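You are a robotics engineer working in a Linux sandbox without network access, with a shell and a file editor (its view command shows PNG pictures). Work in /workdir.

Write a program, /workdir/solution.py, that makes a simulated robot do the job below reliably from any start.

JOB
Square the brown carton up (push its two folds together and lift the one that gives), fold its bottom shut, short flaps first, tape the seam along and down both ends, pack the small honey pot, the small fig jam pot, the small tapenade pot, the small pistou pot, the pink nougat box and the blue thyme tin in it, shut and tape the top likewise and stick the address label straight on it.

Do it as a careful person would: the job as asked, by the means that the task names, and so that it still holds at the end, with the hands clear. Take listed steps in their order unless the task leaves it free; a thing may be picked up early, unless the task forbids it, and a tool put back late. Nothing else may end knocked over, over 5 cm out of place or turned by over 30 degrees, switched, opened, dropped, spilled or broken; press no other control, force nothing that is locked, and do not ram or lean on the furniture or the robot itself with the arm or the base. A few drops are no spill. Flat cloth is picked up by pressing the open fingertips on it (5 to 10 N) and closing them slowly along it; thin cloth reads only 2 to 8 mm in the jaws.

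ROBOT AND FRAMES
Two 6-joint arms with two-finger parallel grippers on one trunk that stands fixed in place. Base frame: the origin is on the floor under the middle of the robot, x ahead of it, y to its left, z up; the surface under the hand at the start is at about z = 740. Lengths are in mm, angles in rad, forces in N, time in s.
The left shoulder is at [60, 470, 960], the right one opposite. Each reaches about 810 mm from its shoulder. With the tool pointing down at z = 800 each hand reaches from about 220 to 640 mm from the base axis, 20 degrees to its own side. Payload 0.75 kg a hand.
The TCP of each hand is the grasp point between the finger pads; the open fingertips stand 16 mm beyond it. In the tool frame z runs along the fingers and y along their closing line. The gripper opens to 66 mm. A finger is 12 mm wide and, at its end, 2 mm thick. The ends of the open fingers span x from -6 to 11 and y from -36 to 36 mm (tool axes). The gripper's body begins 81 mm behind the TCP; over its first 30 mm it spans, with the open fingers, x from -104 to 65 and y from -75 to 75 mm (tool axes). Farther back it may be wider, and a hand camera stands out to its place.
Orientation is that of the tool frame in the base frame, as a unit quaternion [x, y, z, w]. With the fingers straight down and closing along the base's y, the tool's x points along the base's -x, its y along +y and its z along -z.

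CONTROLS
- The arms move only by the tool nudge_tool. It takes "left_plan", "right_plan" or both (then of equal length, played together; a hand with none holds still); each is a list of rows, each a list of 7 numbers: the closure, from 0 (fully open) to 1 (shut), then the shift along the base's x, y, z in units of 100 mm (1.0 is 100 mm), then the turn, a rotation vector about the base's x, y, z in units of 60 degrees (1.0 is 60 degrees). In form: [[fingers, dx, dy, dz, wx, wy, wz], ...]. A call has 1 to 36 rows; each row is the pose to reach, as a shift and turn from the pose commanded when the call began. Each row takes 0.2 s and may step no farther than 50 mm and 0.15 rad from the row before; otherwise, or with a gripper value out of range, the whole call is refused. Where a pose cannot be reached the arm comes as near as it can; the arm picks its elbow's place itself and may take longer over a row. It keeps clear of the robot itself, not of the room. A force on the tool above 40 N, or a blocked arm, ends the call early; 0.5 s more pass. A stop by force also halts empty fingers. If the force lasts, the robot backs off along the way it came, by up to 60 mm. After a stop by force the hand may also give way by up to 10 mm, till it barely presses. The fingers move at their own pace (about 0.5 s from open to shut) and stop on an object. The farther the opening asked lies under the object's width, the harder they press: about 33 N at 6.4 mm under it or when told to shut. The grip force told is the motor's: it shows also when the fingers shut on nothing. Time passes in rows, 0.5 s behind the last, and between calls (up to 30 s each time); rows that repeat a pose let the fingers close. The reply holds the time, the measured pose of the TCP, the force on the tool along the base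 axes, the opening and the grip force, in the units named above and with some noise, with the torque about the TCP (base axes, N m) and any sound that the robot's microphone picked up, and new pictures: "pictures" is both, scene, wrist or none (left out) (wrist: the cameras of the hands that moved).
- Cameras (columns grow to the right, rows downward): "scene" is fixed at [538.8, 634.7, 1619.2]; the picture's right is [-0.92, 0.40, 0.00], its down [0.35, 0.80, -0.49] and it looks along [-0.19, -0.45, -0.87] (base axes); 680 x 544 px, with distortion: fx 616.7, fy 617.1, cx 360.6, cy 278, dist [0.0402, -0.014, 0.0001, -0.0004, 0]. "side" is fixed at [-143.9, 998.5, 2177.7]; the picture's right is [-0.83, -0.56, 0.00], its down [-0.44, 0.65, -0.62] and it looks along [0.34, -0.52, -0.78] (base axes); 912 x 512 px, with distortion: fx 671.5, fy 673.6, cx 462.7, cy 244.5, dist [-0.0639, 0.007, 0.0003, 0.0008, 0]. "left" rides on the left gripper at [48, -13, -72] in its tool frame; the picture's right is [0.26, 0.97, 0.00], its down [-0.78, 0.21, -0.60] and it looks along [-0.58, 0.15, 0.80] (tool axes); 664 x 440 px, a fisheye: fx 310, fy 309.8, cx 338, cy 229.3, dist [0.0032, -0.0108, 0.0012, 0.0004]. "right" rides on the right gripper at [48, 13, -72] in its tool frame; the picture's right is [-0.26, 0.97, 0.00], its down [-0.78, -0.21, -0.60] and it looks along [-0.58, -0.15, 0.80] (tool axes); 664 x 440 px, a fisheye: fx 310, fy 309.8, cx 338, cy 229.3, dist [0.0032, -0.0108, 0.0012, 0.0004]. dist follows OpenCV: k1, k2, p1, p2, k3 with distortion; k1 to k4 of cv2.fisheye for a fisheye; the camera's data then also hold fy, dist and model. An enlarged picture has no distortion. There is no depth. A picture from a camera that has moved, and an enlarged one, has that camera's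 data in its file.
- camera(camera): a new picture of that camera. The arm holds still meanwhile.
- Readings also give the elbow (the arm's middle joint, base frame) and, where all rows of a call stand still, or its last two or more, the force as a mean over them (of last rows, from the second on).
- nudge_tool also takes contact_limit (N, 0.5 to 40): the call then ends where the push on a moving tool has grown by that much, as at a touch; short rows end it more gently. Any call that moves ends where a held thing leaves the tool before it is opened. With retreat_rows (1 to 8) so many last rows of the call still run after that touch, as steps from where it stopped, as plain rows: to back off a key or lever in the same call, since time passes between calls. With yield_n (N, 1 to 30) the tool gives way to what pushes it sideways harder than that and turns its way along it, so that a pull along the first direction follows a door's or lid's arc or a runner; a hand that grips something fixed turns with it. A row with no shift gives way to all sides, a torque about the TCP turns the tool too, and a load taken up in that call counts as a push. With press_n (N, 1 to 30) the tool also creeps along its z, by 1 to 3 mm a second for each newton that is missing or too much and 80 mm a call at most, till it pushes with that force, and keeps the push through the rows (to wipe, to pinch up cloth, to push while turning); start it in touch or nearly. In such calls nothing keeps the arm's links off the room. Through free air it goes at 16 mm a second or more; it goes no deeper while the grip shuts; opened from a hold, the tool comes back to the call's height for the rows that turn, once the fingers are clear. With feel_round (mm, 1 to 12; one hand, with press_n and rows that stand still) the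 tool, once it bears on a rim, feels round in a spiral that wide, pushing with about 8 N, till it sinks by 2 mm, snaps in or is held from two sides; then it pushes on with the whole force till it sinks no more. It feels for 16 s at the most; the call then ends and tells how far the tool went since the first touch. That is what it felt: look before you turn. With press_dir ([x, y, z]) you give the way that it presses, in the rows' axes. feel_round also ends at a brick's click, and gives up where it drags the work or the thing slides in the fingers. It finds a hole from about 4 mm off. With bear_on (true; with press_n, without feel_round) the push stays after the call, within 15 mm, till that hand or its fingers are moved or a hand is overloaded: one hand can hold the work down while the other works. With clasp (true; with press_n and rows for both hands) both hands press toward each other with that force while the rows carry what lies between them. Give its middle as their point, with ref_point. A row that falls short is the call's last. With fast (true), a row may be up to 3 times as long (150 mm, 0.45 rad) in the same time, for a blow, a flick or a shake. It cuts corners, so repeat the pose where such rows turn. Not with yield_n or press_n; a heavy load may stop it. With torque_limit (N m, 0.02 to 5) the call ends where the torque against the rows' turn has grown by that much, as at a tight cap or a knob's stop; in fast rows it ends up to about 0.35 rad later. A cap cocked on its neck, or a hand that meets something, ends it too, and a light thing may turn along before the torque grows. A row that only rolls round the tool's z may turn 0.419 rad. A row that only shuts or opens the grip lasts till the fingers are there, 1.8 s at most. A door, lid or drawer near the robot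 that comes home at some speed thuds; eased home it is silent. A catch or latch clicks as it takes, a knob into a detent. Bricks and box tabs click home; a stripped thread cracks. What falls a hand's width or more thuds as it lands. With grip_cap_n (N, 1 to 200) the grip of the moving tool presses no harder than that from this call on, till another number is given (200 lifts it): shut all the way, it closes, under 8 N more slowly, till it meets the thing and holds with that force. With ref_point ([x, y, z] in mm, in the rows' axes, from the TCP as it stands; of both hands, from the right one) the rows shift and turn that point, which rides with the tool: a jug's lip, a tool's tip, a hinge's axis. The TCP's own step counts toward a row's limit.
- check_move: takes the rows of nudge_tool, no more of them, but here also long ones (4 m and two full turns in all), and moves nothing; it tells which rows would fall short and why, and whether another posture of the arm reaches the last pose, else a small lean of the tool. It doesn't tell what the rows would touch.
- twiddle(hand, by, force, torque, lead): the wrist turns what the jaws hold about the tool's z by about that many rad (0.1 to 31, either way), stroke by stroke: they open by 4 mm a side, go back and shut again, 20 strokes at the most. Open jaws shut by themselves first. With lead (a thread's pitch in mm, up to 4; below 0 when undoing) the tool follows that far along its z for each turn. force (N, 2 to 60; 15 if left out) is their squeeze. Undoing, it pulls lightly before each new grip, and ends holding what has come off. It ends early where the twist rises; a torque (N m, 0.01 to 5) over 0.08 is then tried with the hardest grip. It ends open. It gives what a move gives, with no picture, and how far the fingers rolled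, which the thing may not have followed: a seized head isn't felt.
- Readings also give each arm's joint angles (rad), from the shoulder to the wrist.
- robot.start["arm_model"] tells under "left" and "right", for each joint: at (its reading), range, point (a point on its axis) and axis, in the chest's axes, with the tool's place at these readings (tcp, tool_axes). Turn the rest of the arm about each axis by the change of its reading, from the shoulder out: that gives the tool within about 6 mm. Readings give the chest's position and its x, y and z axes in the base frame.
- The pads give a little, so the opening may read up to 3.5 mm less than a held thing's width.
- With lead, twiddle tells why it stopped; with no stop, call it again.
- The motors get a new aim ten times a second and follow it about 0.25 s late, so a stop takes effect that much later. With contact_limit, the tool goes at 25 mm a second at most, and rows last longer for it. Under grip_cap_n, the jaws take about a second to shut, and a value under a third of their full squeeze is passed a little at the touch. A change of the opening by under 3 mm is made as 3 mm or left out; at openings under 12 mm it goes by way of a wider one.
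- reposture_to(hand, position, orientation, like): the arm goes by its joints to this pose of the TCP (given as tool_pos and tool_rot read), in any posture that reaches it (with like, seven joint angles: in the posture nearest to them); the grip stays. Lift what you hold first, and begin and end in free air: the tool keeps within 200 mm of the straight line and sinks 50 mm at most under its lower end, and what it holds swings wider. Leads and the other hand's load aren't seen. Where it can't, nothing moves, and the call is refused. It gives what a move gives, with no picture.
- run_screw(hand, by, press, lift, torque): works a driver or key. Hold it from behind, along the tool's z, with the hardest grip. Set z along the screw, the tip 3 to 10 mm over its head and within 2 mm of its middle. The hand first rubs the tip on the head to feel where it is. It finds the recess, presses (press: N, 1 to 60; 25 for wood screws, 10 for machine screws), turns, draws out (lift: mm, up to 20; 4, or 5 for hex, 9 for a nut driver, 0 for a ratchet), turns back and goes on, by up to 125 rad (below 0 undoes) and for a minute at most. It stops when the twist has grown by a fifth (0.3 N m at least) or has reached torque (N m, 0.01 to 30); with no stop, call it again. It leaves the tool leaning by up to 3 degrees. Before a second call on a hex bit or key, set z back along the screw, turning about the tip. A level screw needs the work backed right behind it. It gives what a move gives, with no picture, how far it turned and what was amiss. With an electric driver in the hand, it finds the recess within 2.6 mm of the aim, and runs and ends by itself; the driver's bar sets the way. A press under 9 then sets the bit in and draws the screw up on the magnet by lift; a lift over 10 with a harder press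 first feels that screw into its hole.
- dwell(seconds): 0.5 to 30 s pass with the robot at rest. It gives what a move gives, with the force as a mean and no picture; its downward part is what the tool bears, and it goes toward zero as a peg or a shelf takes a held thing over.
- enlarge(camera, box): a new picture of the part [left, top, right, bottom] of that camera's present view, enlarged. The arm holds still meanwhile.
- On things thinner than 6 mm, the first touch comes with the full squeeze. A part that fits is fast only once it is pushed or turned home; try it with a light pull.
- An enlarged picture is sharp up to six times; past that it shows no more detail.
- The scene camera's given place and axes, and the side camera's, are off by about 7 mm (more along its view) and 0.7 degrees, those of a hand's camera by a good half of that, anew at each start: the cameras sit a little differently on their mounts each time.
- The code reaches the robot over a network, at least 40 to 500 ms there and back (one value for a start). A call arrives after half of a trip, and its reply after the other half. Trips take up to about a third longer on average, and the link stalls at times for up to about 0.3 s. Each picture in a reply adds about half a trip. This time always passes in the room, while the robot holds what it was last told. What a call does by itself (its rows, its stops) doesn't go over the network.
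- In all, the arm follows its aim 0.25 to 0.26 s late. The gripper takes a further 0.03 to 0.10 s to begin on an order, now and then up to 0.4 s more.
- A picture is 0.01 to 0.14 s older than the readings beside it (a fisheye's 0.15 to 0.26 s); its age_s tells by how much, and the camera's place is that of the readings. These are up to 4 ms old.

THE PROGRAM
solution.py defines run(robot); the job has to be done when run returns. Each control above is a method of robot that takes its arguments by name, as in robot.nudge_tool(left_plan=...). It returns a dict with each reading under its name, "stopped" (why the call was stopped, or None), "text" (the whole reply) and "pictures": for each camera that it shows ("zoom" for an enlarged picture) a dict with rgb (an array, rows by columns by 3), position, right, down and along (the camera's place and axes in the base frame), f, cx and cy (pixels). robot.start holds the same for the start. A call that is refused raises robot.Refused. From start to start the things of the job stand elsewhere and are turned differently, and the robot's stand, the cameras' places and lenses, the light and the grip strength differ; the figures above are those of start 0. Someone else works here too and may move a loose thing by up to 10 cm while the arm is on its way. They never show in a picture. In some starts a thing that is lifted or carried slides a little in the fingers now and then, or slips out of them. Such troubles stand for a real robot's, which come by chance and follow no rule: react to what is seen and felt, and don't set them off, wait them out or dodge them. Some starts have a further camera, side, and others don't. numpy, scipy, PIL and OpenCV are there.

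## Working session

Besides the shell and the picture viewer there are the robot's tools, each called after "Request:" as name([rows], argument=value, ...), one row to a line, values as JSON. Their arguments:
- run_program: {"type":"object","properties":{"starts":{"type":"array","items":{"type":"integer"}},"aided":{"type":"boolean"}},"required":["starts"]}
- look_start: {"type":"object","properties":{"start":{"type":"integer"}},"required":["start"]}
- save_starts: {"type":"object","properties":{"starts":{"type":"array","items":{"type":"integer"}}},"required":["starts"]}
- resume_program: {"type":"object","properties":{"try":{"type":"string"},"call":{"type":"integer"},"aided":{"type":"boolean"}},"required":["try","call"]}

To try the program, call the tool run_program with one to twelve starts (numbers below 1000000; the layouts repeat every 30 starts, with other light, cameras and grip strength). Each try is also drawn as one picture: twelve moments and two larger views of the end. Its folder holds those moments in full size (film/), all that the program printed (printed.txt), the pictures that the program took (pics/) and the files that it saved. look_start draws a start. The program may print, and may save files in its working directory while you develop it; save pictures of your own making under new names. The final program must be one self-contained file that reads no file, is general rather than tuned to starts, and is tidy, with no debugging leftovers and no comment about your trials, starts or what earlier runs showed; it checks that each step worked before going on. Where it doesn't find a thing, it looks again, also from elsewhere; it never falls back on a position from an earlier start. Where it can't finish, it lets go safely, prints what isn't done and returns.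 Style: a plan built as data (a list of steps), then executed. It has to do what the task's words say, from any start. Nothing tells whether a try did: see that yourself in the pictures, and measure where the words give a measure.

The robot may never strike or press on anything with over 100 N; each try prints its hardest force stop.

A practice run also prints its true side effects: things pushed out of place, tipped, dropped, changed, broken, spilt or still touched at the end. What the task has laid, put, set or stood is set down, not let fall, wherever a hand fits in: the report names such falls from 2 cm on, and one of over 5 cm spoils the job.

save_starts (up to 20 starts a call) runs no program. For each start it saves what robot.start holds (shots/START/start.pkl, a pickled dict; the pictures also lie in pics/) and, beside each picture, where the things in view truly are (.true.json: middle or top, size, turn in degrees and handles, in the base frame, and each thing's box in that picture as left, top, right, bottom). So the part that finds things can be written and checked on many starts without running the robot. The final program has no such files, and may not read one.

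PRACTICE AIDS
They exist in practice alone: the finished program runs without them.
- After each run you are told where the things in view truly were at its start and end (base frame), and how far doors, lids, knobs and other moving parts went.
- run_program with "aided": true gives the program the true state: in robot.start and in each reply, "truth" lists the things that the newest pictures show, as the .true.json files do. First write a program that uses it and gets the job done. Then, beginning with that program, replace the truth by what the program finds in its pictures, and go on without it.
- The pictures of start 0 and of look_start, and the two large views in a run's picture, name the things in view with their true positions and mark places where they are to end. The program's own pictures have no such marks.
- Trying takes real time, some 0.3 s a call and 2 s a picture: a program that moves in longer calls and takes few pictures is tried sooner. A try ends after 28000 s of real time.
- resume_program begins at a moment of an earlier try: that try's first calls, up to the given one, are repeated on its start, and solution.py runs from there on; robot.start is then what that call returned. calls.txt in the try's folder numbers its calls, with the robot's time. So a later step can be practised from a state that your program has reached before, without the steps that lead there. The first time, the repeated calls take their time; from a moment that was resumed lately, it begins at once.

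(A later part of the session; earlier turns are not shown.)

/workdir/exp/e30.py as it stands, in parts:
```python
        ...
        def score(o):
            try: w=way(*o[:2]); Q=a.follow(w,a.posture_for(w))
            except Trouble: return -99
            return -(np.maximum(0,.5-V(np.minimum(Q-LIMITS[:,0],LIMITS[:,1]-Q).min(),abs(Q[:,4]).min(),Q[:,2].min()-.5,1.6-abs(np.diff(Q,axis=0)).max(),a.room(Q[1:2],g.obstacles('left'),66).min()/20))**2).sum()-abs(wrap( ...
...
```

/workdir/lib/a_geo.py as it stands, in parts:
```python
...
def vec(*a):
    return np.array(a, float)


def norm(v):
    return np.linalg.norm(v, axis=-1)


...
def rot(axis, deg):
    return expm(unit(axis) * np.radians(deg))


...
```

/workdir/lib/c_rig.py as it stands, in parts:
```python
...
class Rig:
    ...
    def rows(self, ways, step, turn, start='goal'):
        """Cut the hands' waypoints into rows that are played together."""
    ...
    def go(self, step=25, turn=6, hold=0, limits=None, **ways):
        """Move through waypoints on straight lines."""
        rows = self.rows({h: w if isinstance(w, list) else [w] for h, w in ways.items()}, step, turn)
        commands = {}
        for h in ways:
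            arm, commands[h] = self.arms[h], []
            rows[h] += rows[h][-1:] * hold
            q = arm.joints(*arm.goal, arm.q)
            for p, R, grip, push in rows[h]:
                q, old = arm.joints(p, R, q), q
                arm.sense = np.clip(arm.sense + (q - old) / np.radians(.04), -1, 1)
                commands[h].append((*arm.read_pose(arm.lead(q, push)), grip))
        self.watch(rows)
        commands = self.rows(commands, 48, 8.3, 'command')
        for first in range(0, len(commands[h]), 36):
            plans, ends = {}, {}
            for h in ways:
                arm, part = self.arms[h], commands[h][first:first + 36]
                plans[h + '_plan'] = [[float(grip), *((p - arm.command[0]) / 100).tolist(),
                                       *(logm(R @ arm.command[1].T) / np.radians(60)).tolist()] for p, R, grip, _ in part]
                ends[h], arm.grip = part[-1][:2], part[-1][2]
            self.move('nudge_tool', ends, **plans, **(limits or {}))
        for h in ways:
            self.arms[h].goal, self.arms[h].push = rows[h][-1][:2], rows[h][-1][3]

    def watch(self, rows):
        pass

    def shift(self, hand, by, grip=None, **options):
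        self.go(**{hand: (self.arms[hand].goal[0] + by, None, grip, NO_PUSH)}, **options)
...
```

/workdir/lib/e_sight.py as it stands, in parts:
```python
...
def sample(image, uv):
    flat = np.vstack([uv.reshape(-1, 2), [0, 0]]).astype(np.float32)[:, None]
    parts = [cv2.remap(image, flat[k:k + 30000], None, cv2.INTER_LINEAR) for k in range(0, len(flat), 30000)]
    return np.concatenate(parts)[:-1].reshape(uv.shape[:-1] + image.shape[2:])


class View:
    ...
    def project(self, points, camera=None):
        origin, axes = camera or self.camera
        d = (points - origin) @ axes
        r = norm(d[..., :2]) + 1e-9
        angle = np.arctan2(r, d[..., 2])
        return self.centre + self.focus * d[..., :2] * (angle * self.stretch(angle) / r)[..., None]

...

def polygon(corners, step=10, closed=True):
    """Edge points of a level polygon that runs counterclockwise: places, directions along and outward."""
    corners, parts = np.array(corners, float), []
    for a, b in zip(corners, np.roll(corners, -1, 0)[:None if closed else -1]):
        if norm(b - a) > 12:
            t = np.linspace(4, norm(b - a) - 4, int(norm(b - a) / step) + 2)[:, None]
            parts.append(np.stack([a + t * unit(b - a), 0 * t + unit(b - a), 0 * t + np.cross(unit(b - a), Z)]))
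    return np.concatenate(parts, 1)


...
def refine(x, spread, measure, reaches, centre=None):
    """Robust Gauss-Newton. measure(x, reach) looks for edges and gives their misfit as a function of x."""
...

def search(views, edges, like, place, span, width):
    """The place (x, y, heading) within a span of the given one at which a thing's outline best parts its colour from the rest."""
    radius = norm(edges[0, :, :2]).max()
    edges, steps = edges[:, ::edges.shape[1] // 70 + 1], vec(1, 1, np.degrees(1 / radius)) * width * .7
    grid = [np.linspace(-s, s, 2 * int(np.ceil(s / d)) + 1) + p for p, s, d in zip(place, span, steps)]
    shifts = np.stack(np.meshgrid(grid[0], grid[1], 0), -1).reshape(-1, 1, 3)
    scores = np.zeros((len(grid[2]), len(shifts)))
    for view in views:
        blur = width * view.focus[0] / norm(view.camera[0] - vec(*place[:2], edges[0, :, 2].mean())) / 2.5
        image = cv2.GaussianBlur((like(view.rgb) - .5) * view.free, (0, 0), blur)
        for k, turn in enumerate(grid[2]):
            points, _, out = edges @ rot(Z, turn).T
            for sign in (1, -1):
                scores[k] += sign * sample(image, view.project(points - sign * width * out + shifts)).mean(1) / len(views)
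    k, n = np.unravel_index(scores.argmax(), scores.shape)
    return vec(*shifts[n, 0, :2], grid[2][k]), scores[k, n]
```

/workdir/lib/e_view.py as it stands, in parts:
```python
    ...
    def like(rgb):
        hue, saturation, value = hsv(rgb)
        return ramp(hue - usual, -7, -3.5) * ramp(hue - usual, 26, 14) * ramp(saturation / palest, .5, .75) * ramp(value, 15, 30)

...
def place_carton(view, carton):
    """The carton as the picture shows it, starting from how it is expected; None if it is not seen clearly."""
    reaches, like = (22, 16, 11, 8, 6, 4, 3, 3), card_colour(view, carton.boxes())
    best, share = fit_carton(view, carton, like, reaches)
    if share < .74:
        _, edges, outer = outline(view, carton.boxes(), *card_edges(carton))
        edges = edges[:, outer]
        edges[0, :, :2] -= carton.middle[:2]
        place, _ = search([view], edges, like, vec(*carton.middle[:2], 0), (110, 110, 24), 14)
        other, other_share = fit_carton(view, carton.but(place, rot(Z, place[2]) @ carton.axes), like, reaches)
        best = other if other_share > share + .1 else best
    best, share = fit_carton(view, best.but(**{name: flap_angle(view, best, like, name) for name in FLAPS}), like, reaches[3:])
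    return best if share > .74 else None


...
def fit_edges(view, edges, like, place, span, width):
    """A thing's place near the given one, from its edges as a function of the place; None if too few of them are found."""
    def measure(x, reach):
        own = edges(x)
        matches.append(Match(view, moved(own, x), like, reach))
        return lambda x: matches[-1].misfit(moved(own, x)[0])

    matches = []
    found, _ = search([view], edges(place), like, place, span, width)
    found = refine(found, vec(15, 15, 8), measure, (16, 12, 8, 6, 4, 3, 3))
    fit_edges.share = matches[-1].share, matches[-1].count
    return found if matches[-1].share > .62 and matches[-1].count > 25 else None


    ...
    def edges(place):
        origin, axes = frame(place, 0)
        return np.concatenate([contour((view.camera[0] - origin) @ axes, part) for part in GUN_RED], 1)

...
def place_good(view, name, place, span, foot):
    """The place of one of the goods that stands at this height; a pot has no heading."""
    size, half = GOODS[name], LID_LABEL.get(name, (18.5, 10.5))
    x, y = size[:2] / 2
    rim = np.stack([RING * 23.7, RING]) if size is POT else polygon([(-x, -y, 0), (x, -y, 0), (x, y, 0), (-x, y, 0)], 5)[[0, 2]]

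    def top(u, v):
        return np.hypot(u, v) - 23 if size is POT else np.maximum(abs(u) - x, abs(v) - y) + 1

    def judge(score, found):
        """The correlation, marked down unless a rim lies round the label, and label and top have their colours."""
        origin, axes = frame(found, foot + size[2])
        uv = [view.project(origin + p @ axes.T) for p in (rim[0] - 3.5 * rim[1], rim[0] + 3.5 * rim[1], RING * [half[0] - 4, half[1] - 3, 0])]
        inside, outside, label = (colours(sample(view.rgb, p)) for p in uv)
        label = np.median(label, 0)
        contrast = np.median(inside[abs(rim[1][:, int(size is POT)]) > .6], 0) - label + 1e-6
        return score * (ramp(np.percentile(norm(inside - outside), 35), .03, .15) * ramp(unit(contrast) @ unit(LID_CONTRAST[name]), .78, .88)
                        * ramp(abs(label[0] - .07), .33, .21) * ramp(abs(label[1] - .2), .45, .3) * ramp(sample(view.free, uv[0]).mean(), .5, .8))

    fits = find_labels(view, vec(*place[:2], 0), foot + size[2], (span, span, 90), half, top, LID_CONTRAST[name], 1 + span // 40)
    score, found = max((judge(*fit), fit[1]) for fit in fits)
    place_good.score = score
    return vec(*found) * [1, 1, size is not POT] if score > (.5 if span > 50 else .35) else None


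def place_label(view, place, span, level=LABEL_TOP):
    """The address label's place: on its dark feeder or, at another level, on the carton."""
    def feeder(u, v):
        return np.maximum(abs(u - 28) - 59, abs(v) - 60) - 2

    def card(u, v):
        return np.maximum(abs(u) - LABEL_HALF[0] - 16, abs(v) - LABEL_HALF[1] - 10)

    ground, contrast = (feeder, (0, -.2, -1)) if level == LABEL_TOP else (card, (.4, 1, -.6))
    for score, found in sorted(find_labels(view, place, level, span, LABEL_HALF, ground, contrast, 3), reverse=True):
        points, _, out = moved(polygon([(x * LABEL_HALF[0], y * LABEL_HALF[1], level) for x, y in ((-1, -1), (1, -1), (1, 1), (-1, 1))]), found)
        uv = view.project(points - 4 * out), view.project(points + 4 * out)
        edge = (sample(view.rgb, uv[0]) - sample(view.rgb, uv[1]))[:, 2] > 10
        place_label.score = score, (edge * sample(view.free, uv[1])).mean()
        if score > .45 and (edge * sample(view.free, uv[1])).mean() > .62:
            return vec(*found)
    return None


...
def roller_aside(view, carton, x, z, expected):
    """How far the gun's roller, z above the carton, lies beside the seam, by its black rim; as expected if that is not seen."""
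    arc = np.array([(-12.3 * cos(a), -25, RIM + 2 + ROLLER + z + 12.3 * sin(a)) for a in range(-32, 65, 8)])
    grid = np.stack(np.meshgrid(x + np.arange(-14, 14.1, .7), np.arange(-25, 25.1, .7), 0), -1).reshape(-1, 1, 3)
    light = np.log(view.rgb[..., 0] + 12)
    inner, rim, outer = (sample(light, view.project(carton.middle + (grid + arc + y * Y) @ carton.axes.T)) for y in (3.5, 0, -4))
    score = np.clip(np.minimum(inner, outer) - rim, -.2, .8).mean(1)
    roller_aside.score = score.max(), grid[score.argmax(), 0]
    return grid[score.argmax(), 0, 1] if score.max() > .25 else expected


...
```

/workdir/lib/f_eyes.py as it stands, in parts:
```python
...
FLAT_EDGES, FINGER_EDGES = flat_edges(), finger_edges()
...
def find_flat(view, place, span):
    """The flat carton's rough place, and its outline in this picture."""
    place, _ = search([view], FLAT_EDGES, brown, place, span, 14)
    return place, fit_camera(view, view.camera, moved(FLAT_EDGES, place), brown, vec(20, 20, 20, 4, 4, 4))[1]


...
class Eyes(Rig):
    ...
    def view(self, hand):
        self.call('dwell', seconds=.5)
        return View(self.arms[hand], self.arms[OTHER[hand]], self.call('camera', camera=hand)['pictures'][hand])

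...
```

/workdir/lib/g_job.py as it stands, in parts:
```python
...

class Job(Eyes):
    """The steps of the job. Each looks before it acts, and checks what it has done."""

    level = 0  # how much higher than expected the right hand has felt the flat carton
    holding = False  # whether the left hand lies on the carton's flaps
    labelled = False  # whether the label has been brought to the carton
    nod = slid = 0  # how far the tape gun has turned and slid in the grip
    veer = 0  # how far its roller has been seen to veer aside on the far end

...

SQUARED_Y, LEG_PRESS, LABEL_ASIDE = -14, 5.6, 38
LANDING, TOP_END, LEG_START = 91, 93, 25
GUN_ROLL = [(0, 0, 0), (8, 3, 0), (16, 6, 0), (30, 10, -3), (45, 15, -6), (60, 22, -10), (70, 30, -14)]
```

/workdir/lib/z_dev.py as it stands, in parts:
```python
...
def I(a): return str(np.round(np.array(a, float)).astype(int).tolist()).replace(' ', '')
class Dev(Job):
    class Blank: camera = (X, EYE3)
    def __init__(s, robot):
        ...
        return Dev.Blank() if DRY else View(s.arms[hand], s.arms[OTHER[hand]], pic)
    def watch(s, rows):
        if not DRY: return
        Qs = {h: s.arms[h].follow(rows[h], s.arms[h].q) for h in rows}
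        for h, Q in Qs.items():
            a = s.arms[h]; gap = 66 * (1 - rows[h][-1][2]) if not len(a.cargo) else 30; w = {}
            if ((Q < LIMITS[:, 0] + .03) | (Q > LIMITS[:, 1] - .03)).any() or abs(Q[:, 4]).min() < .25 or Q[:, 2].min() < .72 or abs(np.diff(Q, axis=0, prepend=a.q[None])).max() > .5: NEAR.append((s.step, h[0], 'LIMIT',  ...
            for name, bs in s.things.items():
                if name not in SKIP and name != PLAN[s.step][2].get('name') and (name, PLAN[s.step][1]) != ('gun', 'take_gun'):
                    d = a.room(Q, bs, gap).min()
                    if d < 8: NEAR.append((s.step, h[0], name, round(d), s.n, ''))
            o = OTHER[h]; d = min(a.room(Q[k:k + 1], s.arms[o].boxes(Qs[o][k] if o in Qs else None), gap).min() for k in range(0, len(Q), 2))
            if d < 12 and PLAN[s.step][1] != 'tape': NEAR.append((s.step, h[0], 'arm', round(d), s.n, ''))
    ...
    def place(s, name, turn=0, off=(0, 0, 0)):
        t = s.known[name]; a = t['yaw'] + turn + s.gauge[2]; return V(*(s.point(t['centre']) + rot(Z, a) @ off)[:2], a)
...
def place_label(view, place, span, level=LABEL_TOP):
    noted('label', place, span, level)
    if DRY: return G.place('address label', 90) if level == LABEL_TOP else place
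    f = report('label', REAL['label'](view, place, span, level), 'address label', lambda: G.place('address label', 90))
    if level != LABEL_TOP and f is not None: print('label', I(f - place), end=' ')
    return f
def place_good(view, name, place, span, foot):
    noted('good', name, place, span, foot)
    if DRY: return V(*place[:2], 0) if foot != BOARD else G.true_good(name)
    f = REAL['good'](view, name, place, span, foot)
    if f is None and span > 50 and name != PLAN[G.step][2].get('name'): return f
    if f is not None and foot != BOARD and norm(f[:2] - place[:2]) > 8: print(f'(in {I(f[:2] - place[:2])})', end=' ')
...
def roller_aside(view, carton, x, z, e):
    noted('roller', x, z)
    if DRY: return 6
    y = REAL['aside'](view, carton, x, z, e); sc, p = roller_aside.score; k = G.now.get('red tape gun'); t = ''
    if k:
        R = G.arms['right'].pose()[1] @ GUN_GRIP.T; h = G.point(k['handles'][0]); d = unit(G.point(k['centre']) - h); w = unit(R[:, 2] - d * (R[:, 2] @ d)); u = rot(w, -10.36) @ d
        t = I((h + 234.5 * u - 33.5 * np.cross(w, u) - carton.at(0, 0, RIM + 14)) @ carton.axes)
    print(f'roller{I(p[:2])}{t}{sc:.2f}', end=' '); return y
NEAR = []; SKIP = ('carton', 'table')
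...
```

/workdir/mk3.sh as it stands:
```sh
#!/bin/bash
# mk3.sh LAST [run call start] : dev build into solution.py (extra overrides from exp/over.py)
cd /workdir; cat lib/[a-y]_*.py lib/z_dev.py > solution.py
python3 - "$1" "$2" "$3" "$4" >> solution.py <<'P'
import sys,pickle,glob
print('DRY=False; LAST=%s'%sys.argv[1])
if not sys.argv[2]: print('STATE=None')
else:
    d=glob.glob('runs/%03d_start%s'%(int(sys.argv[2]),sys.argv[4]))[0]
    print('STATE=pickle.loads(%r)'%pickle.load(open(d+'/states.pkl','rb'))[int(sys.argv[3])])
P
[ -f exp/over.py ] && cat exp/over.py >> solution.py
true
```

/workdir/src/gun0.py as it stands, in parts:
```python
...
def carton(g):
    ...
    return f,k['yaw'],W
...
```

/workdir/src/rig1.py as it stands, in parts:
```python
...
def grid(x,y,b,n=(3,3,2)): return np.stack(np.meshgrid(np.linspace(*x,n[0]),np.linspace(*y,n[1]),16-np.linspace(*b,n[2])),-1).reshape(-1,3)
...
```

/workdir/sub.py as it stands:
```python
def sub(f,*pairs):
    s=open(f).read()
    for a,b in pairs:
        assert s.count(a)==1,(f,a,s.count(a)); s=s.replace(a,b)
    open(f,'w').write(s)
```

View /workdir/v/a.png

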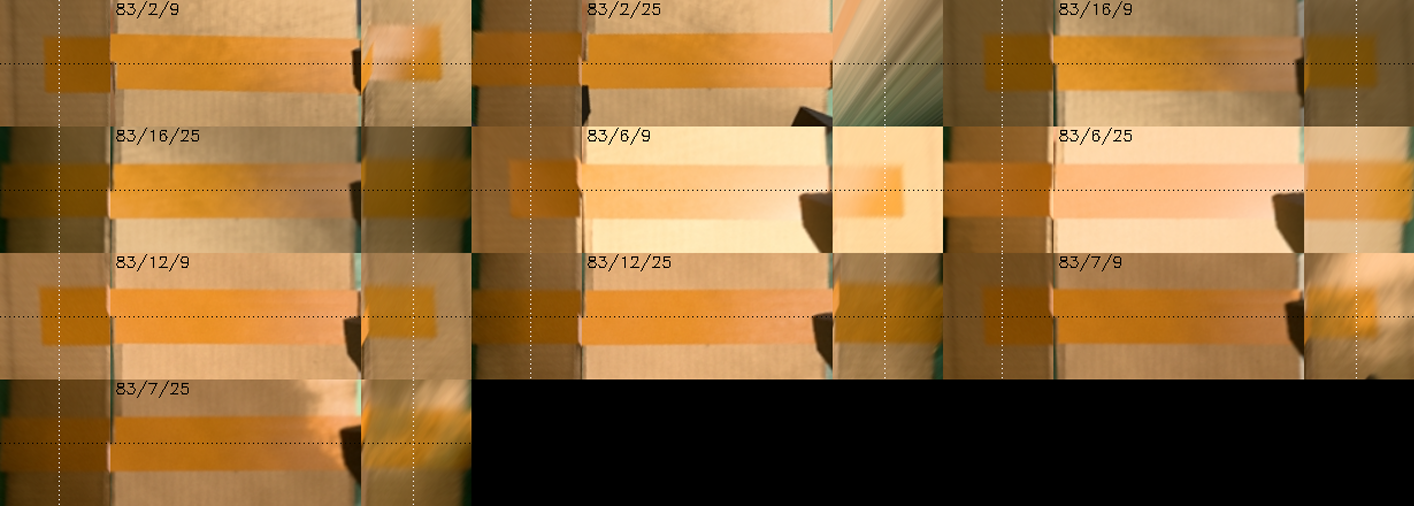

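```bash
cd /workdir && export OMP_NUM_THREADS=1 && cp -r lib old/lib083 && cat > /tmp/p.py <<'E'
import sys; sys.path.insert(0,'/workdir')
from sub import sub
sub('lib/e_view.py',
("    fit_edges.share = matches[-1].share, matches[-1].count\n",""),
("    place_good.score = score\n",""),
("        place_label.score = score, (edge * sample(view.free, uv[1])).mean()\n",""),
("    roller_aside.score = score.max(), grid[score.argmax(), 0]\n",""),
("place, _ = search([view], edges, like, vec(*carton.middle[:2], 0), (110, 110, 24), 14)","place = search(view, edges, like, vec(*carton.middle[:2], 0), (110, 110, 24), 14)"),
("""    found, _ = search([view], edges(place), like, place, span, width)
    found = refine(found, vec(15, 15, 8), measure, (16, 12, 8, 6, 4, 3, 3))""","""    found = refine(search(view, edges(place), like, place, span, width), vec(15, 15, 8), measure, (16, 12, 8, 6, 4, 3, 3))"""))
sub('lib/f_eyes.py',("place, _ = search([view], FLAT_EDGES, brown, place, span, 14)","place = search(view, FLAT_EDGES, brown, place, span, 14)"))
sub('lib/e_sight.py',
("def search(views, edges","def search(view, edges"),
("""    for view in views:
        blur = width * view.focus[0] / norm(view.camera[0] - vec(*place[:2], edges[0, :, 2].mean())) / 2.5
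        image = cv2.GaussianBlur((like(view.rgb) - .5) * view.free, (0, 0), blur)
        for k, turn in enumerate(grid[2]):
            points, _, out = edges @ rot(Z, turn).T
            for sign in (1, -1):
                scores[k] += sign * sample(image, view.project(points - sign * width * out + shifts)).mean(1) / len(views)
""","""    blur = width * view.focus[0] / norm(view.camera[0] - vec(*place[:2], edges[0, :, 2].mean())) / 2.5
    image = cv2.GaussianBlur((like(view.rgb) - .5) * view.free, (0, 0), blur)
    for k, turn in enumerate(grid[2]):
        points, _, out = edges @ rot(Z, turn).T
        for sign in (1, -1):
            scores[k] += sign * sample(image, view.project(points - sign * width * out + shifts)).mean(1)
"""),
("    return vec(*shifts[n, 0, :2], grid[2][k]), scores[k, n]","    return vec(*shifts[n, 0, :2], grid[2][k])"),
("def polygon(corners, step=10, closed=True):","def polygon(corners, step=10):"),
("np.roll(corners, -1, 0)[:None if closed else -1])","np.roll(corners, -1, 0))"))
sub('lib/c_rig.py',("        self.watch(rows)\n",""),("    def watch(self, rows):\n        pass\n\n",""))
sub('lib/g_job.py',
("""

SQUARED_Y, LEG_PRESS, LABEL_ASIDE = -14, 5.6, 38
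LANDING, TOP_END, LEG_START = 91, 93, 25
GUN_ROLL = [(0, 0, 0), (8, 3, 0), (16, 6, 0), (30, 10, -3), (45, 15, -6), (60, 22, -10), (70, 30, -14)]
""",""),
("""class Job(Eyes):""","""SQUARED_Y = -14  # where the carton stands once it is squared
GUN_ROLL = [(0, 0, 0), (8, 3, 0), (16, 6, 0), (30, 10, -3), (45, 15, -6), (60, 22, -10), (70, 30, -14)]  # from lying to held
LANDING, TOP_END = 91, 93  # how far from the seam's middle the roller comes down on it and leaves it
LEG_START, LEG_END, LEG_PRESS = 25, 53, 5.6  # the roller's way on an end wall, below its height on the seam, and its push
LABEL_ASIDE = 38  # from the seam to the label's middle


class Job(Eyes):"""))
s=open('lib/g_job.py').read(); print(s.count(', -53,')); s=s.replace(', -53,',', -LEG_END,'); open('lib/g_job.py','w').write(s)
sub('lib/z_dev.py',
("    def watch(s, rows):\n","    def rows(s, ways, step, turn, start='goal'):\n        r = Job.rows(s, ways, step, turn, start)\n        if start == 'goal': s.watch(r)\n        return r\n    def watch(s, rows):\n"),
("; sc, p = roller_aside.score;",";"),
("print(f'roller{I(p[:2])}{t}{sc:.2f}', end=' ')","print(f'roller{y:.0f}{\"?\" * (y is e)}{t}', end=' ')"))
E
python3 /tmp/p.py; cat lib/a_geo.py | sed -n 60,95p; ./mk3.sh 99; python3 dry3.py 0 18; python3 -m pyflakes solution.py 2>&1 | head
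```

```text
6
def rot(axis, deg):
    return expm(unit(axis) * np.radians(deg))


def aim(z, x):
    """Tool axes with the fingers along z and the hand camera's side toward x."""
    z = unit(z)
    x = unit(x - z * np.dot(z, x))
    return np.column_stack([x, np.cross(z, x), z])


def tip_at(p, R, grip=None, tip=(3.5, 0, 16), force=(0, 0, 0)):
    """The waypoint that puts a point of the tool (the fingertips' middle) at p, where it pushes with a force."""
    return p - R @ tip, R, grip, np.r_[force, np.cross(R @ tip, force) / 1000]


def box(lo, hi, origin=np.zeros(3), R=EYE3):
    """A box as (middle, axes, half sizes), from two corners in the frame (origin, R)."""
    lo, hi = vec(*lo), vec(*hi)
    return origin + R @ (lo + hi) / 2, R, abs(hi - lo) / 2


def box_distance(points, b):
    d = np.abs((points - b[0]) @ b[1]) - b[2]
    return norm(np.maximum(d, 0)) + np.minimum(d.max(-1), 0)


def box_skin(b, step=26):
    """Points all over a box's faces."""
    axes = [np.linspace(-1, 1, int(np.ceil(2 * h / step)) + 1) for h in b[2]]
    g = np.stack(np.meshgrid(*axes), -1).reshape(-1, 3)
    return b[0] + (g[abs(g).max(1) == 1] * b[2]) @ b[1].T

sim 437 s, cpu 21 s
0   File "/workdir/solution.py", line 1082, in find
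0     found = measure(self.look(hand, point, azimuth + turn, min(elevation + rise, 88), distance * farther))
0   File "/workdir/solution.py", line 1165, in measure
0     for other in GOODS if other not in self.packed and not (other in known and hidden(view, other))}
0                                                                                ~~~~~~^^^^^^^^^^^^^
0   File "/workdir/solution.py", line 1160, in hidden
0     return sample(view.free, view.project(25 * RING + vec(*self.goods[other][:2], BOARD + GOODS[other][2]))).min() < .5
0                   ^^^^^^^^^
0 AttributeError: 'Blank' object has no attribute 'free'
0 
18   File "/workdir/solution.py", line 1082, in find
18     found = measure(self.look(hand, point, azimuth + turn, min(elevation + rise, 88), distance * farther))
18   File "/workdir/solution.py", line 1165, in measure
18     for other in GOODS if other not in self.packed and not (other in known and hidden(view, other))}
18                                                                                ~~~~~~^^^^^^^^^^^^^
18   File "/workdir/solution.py", line 1160, in hidden
18     return sample(view.free, view.project(25 * RING + vec(*self.goods[other][:2], BOARD + GOODS[other][2]))).min() < .5
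18                   ^^^^^^^^^
18 AttributeError: 'Blank' object has no attribute 'free'
18 
3 l honey pot 1 18:4 #34 
9 r card 2 0:-1 18:-1 #136 
python3.13: No module named pyflakes
```

```bash
cd /workdir && export OMP_NUM_THREADS=1 && sed -i 's/    class Blank: camera = (X, EYE3)/    class Blank: camera = (X, EYE3); free = np.ones((9, 9), np.float32); project = lambda s, p: 0 * p[:, :2] + 3/' lib/z_dev.py && ./mk3.sh 99; python3 dry3.py 0 18
```

```text
sim 940 s, cpu 29 s
3 l honey pot 1 18:4 #34 
9 r card 2 0:-1 18:-1 #136 
19 l board 2 0:2 18:2 #305 
20 l board 2 0:8 18:8 #326 
21 l LIMIT 2 0:0 18:0 #344 [[33,47,41,17,81,32],[33,47,48,17,75,30]]
25 r card 2 0:-6 18:-6 #415 
27 r feeder 2 0:-1 18:-1 #461 
```

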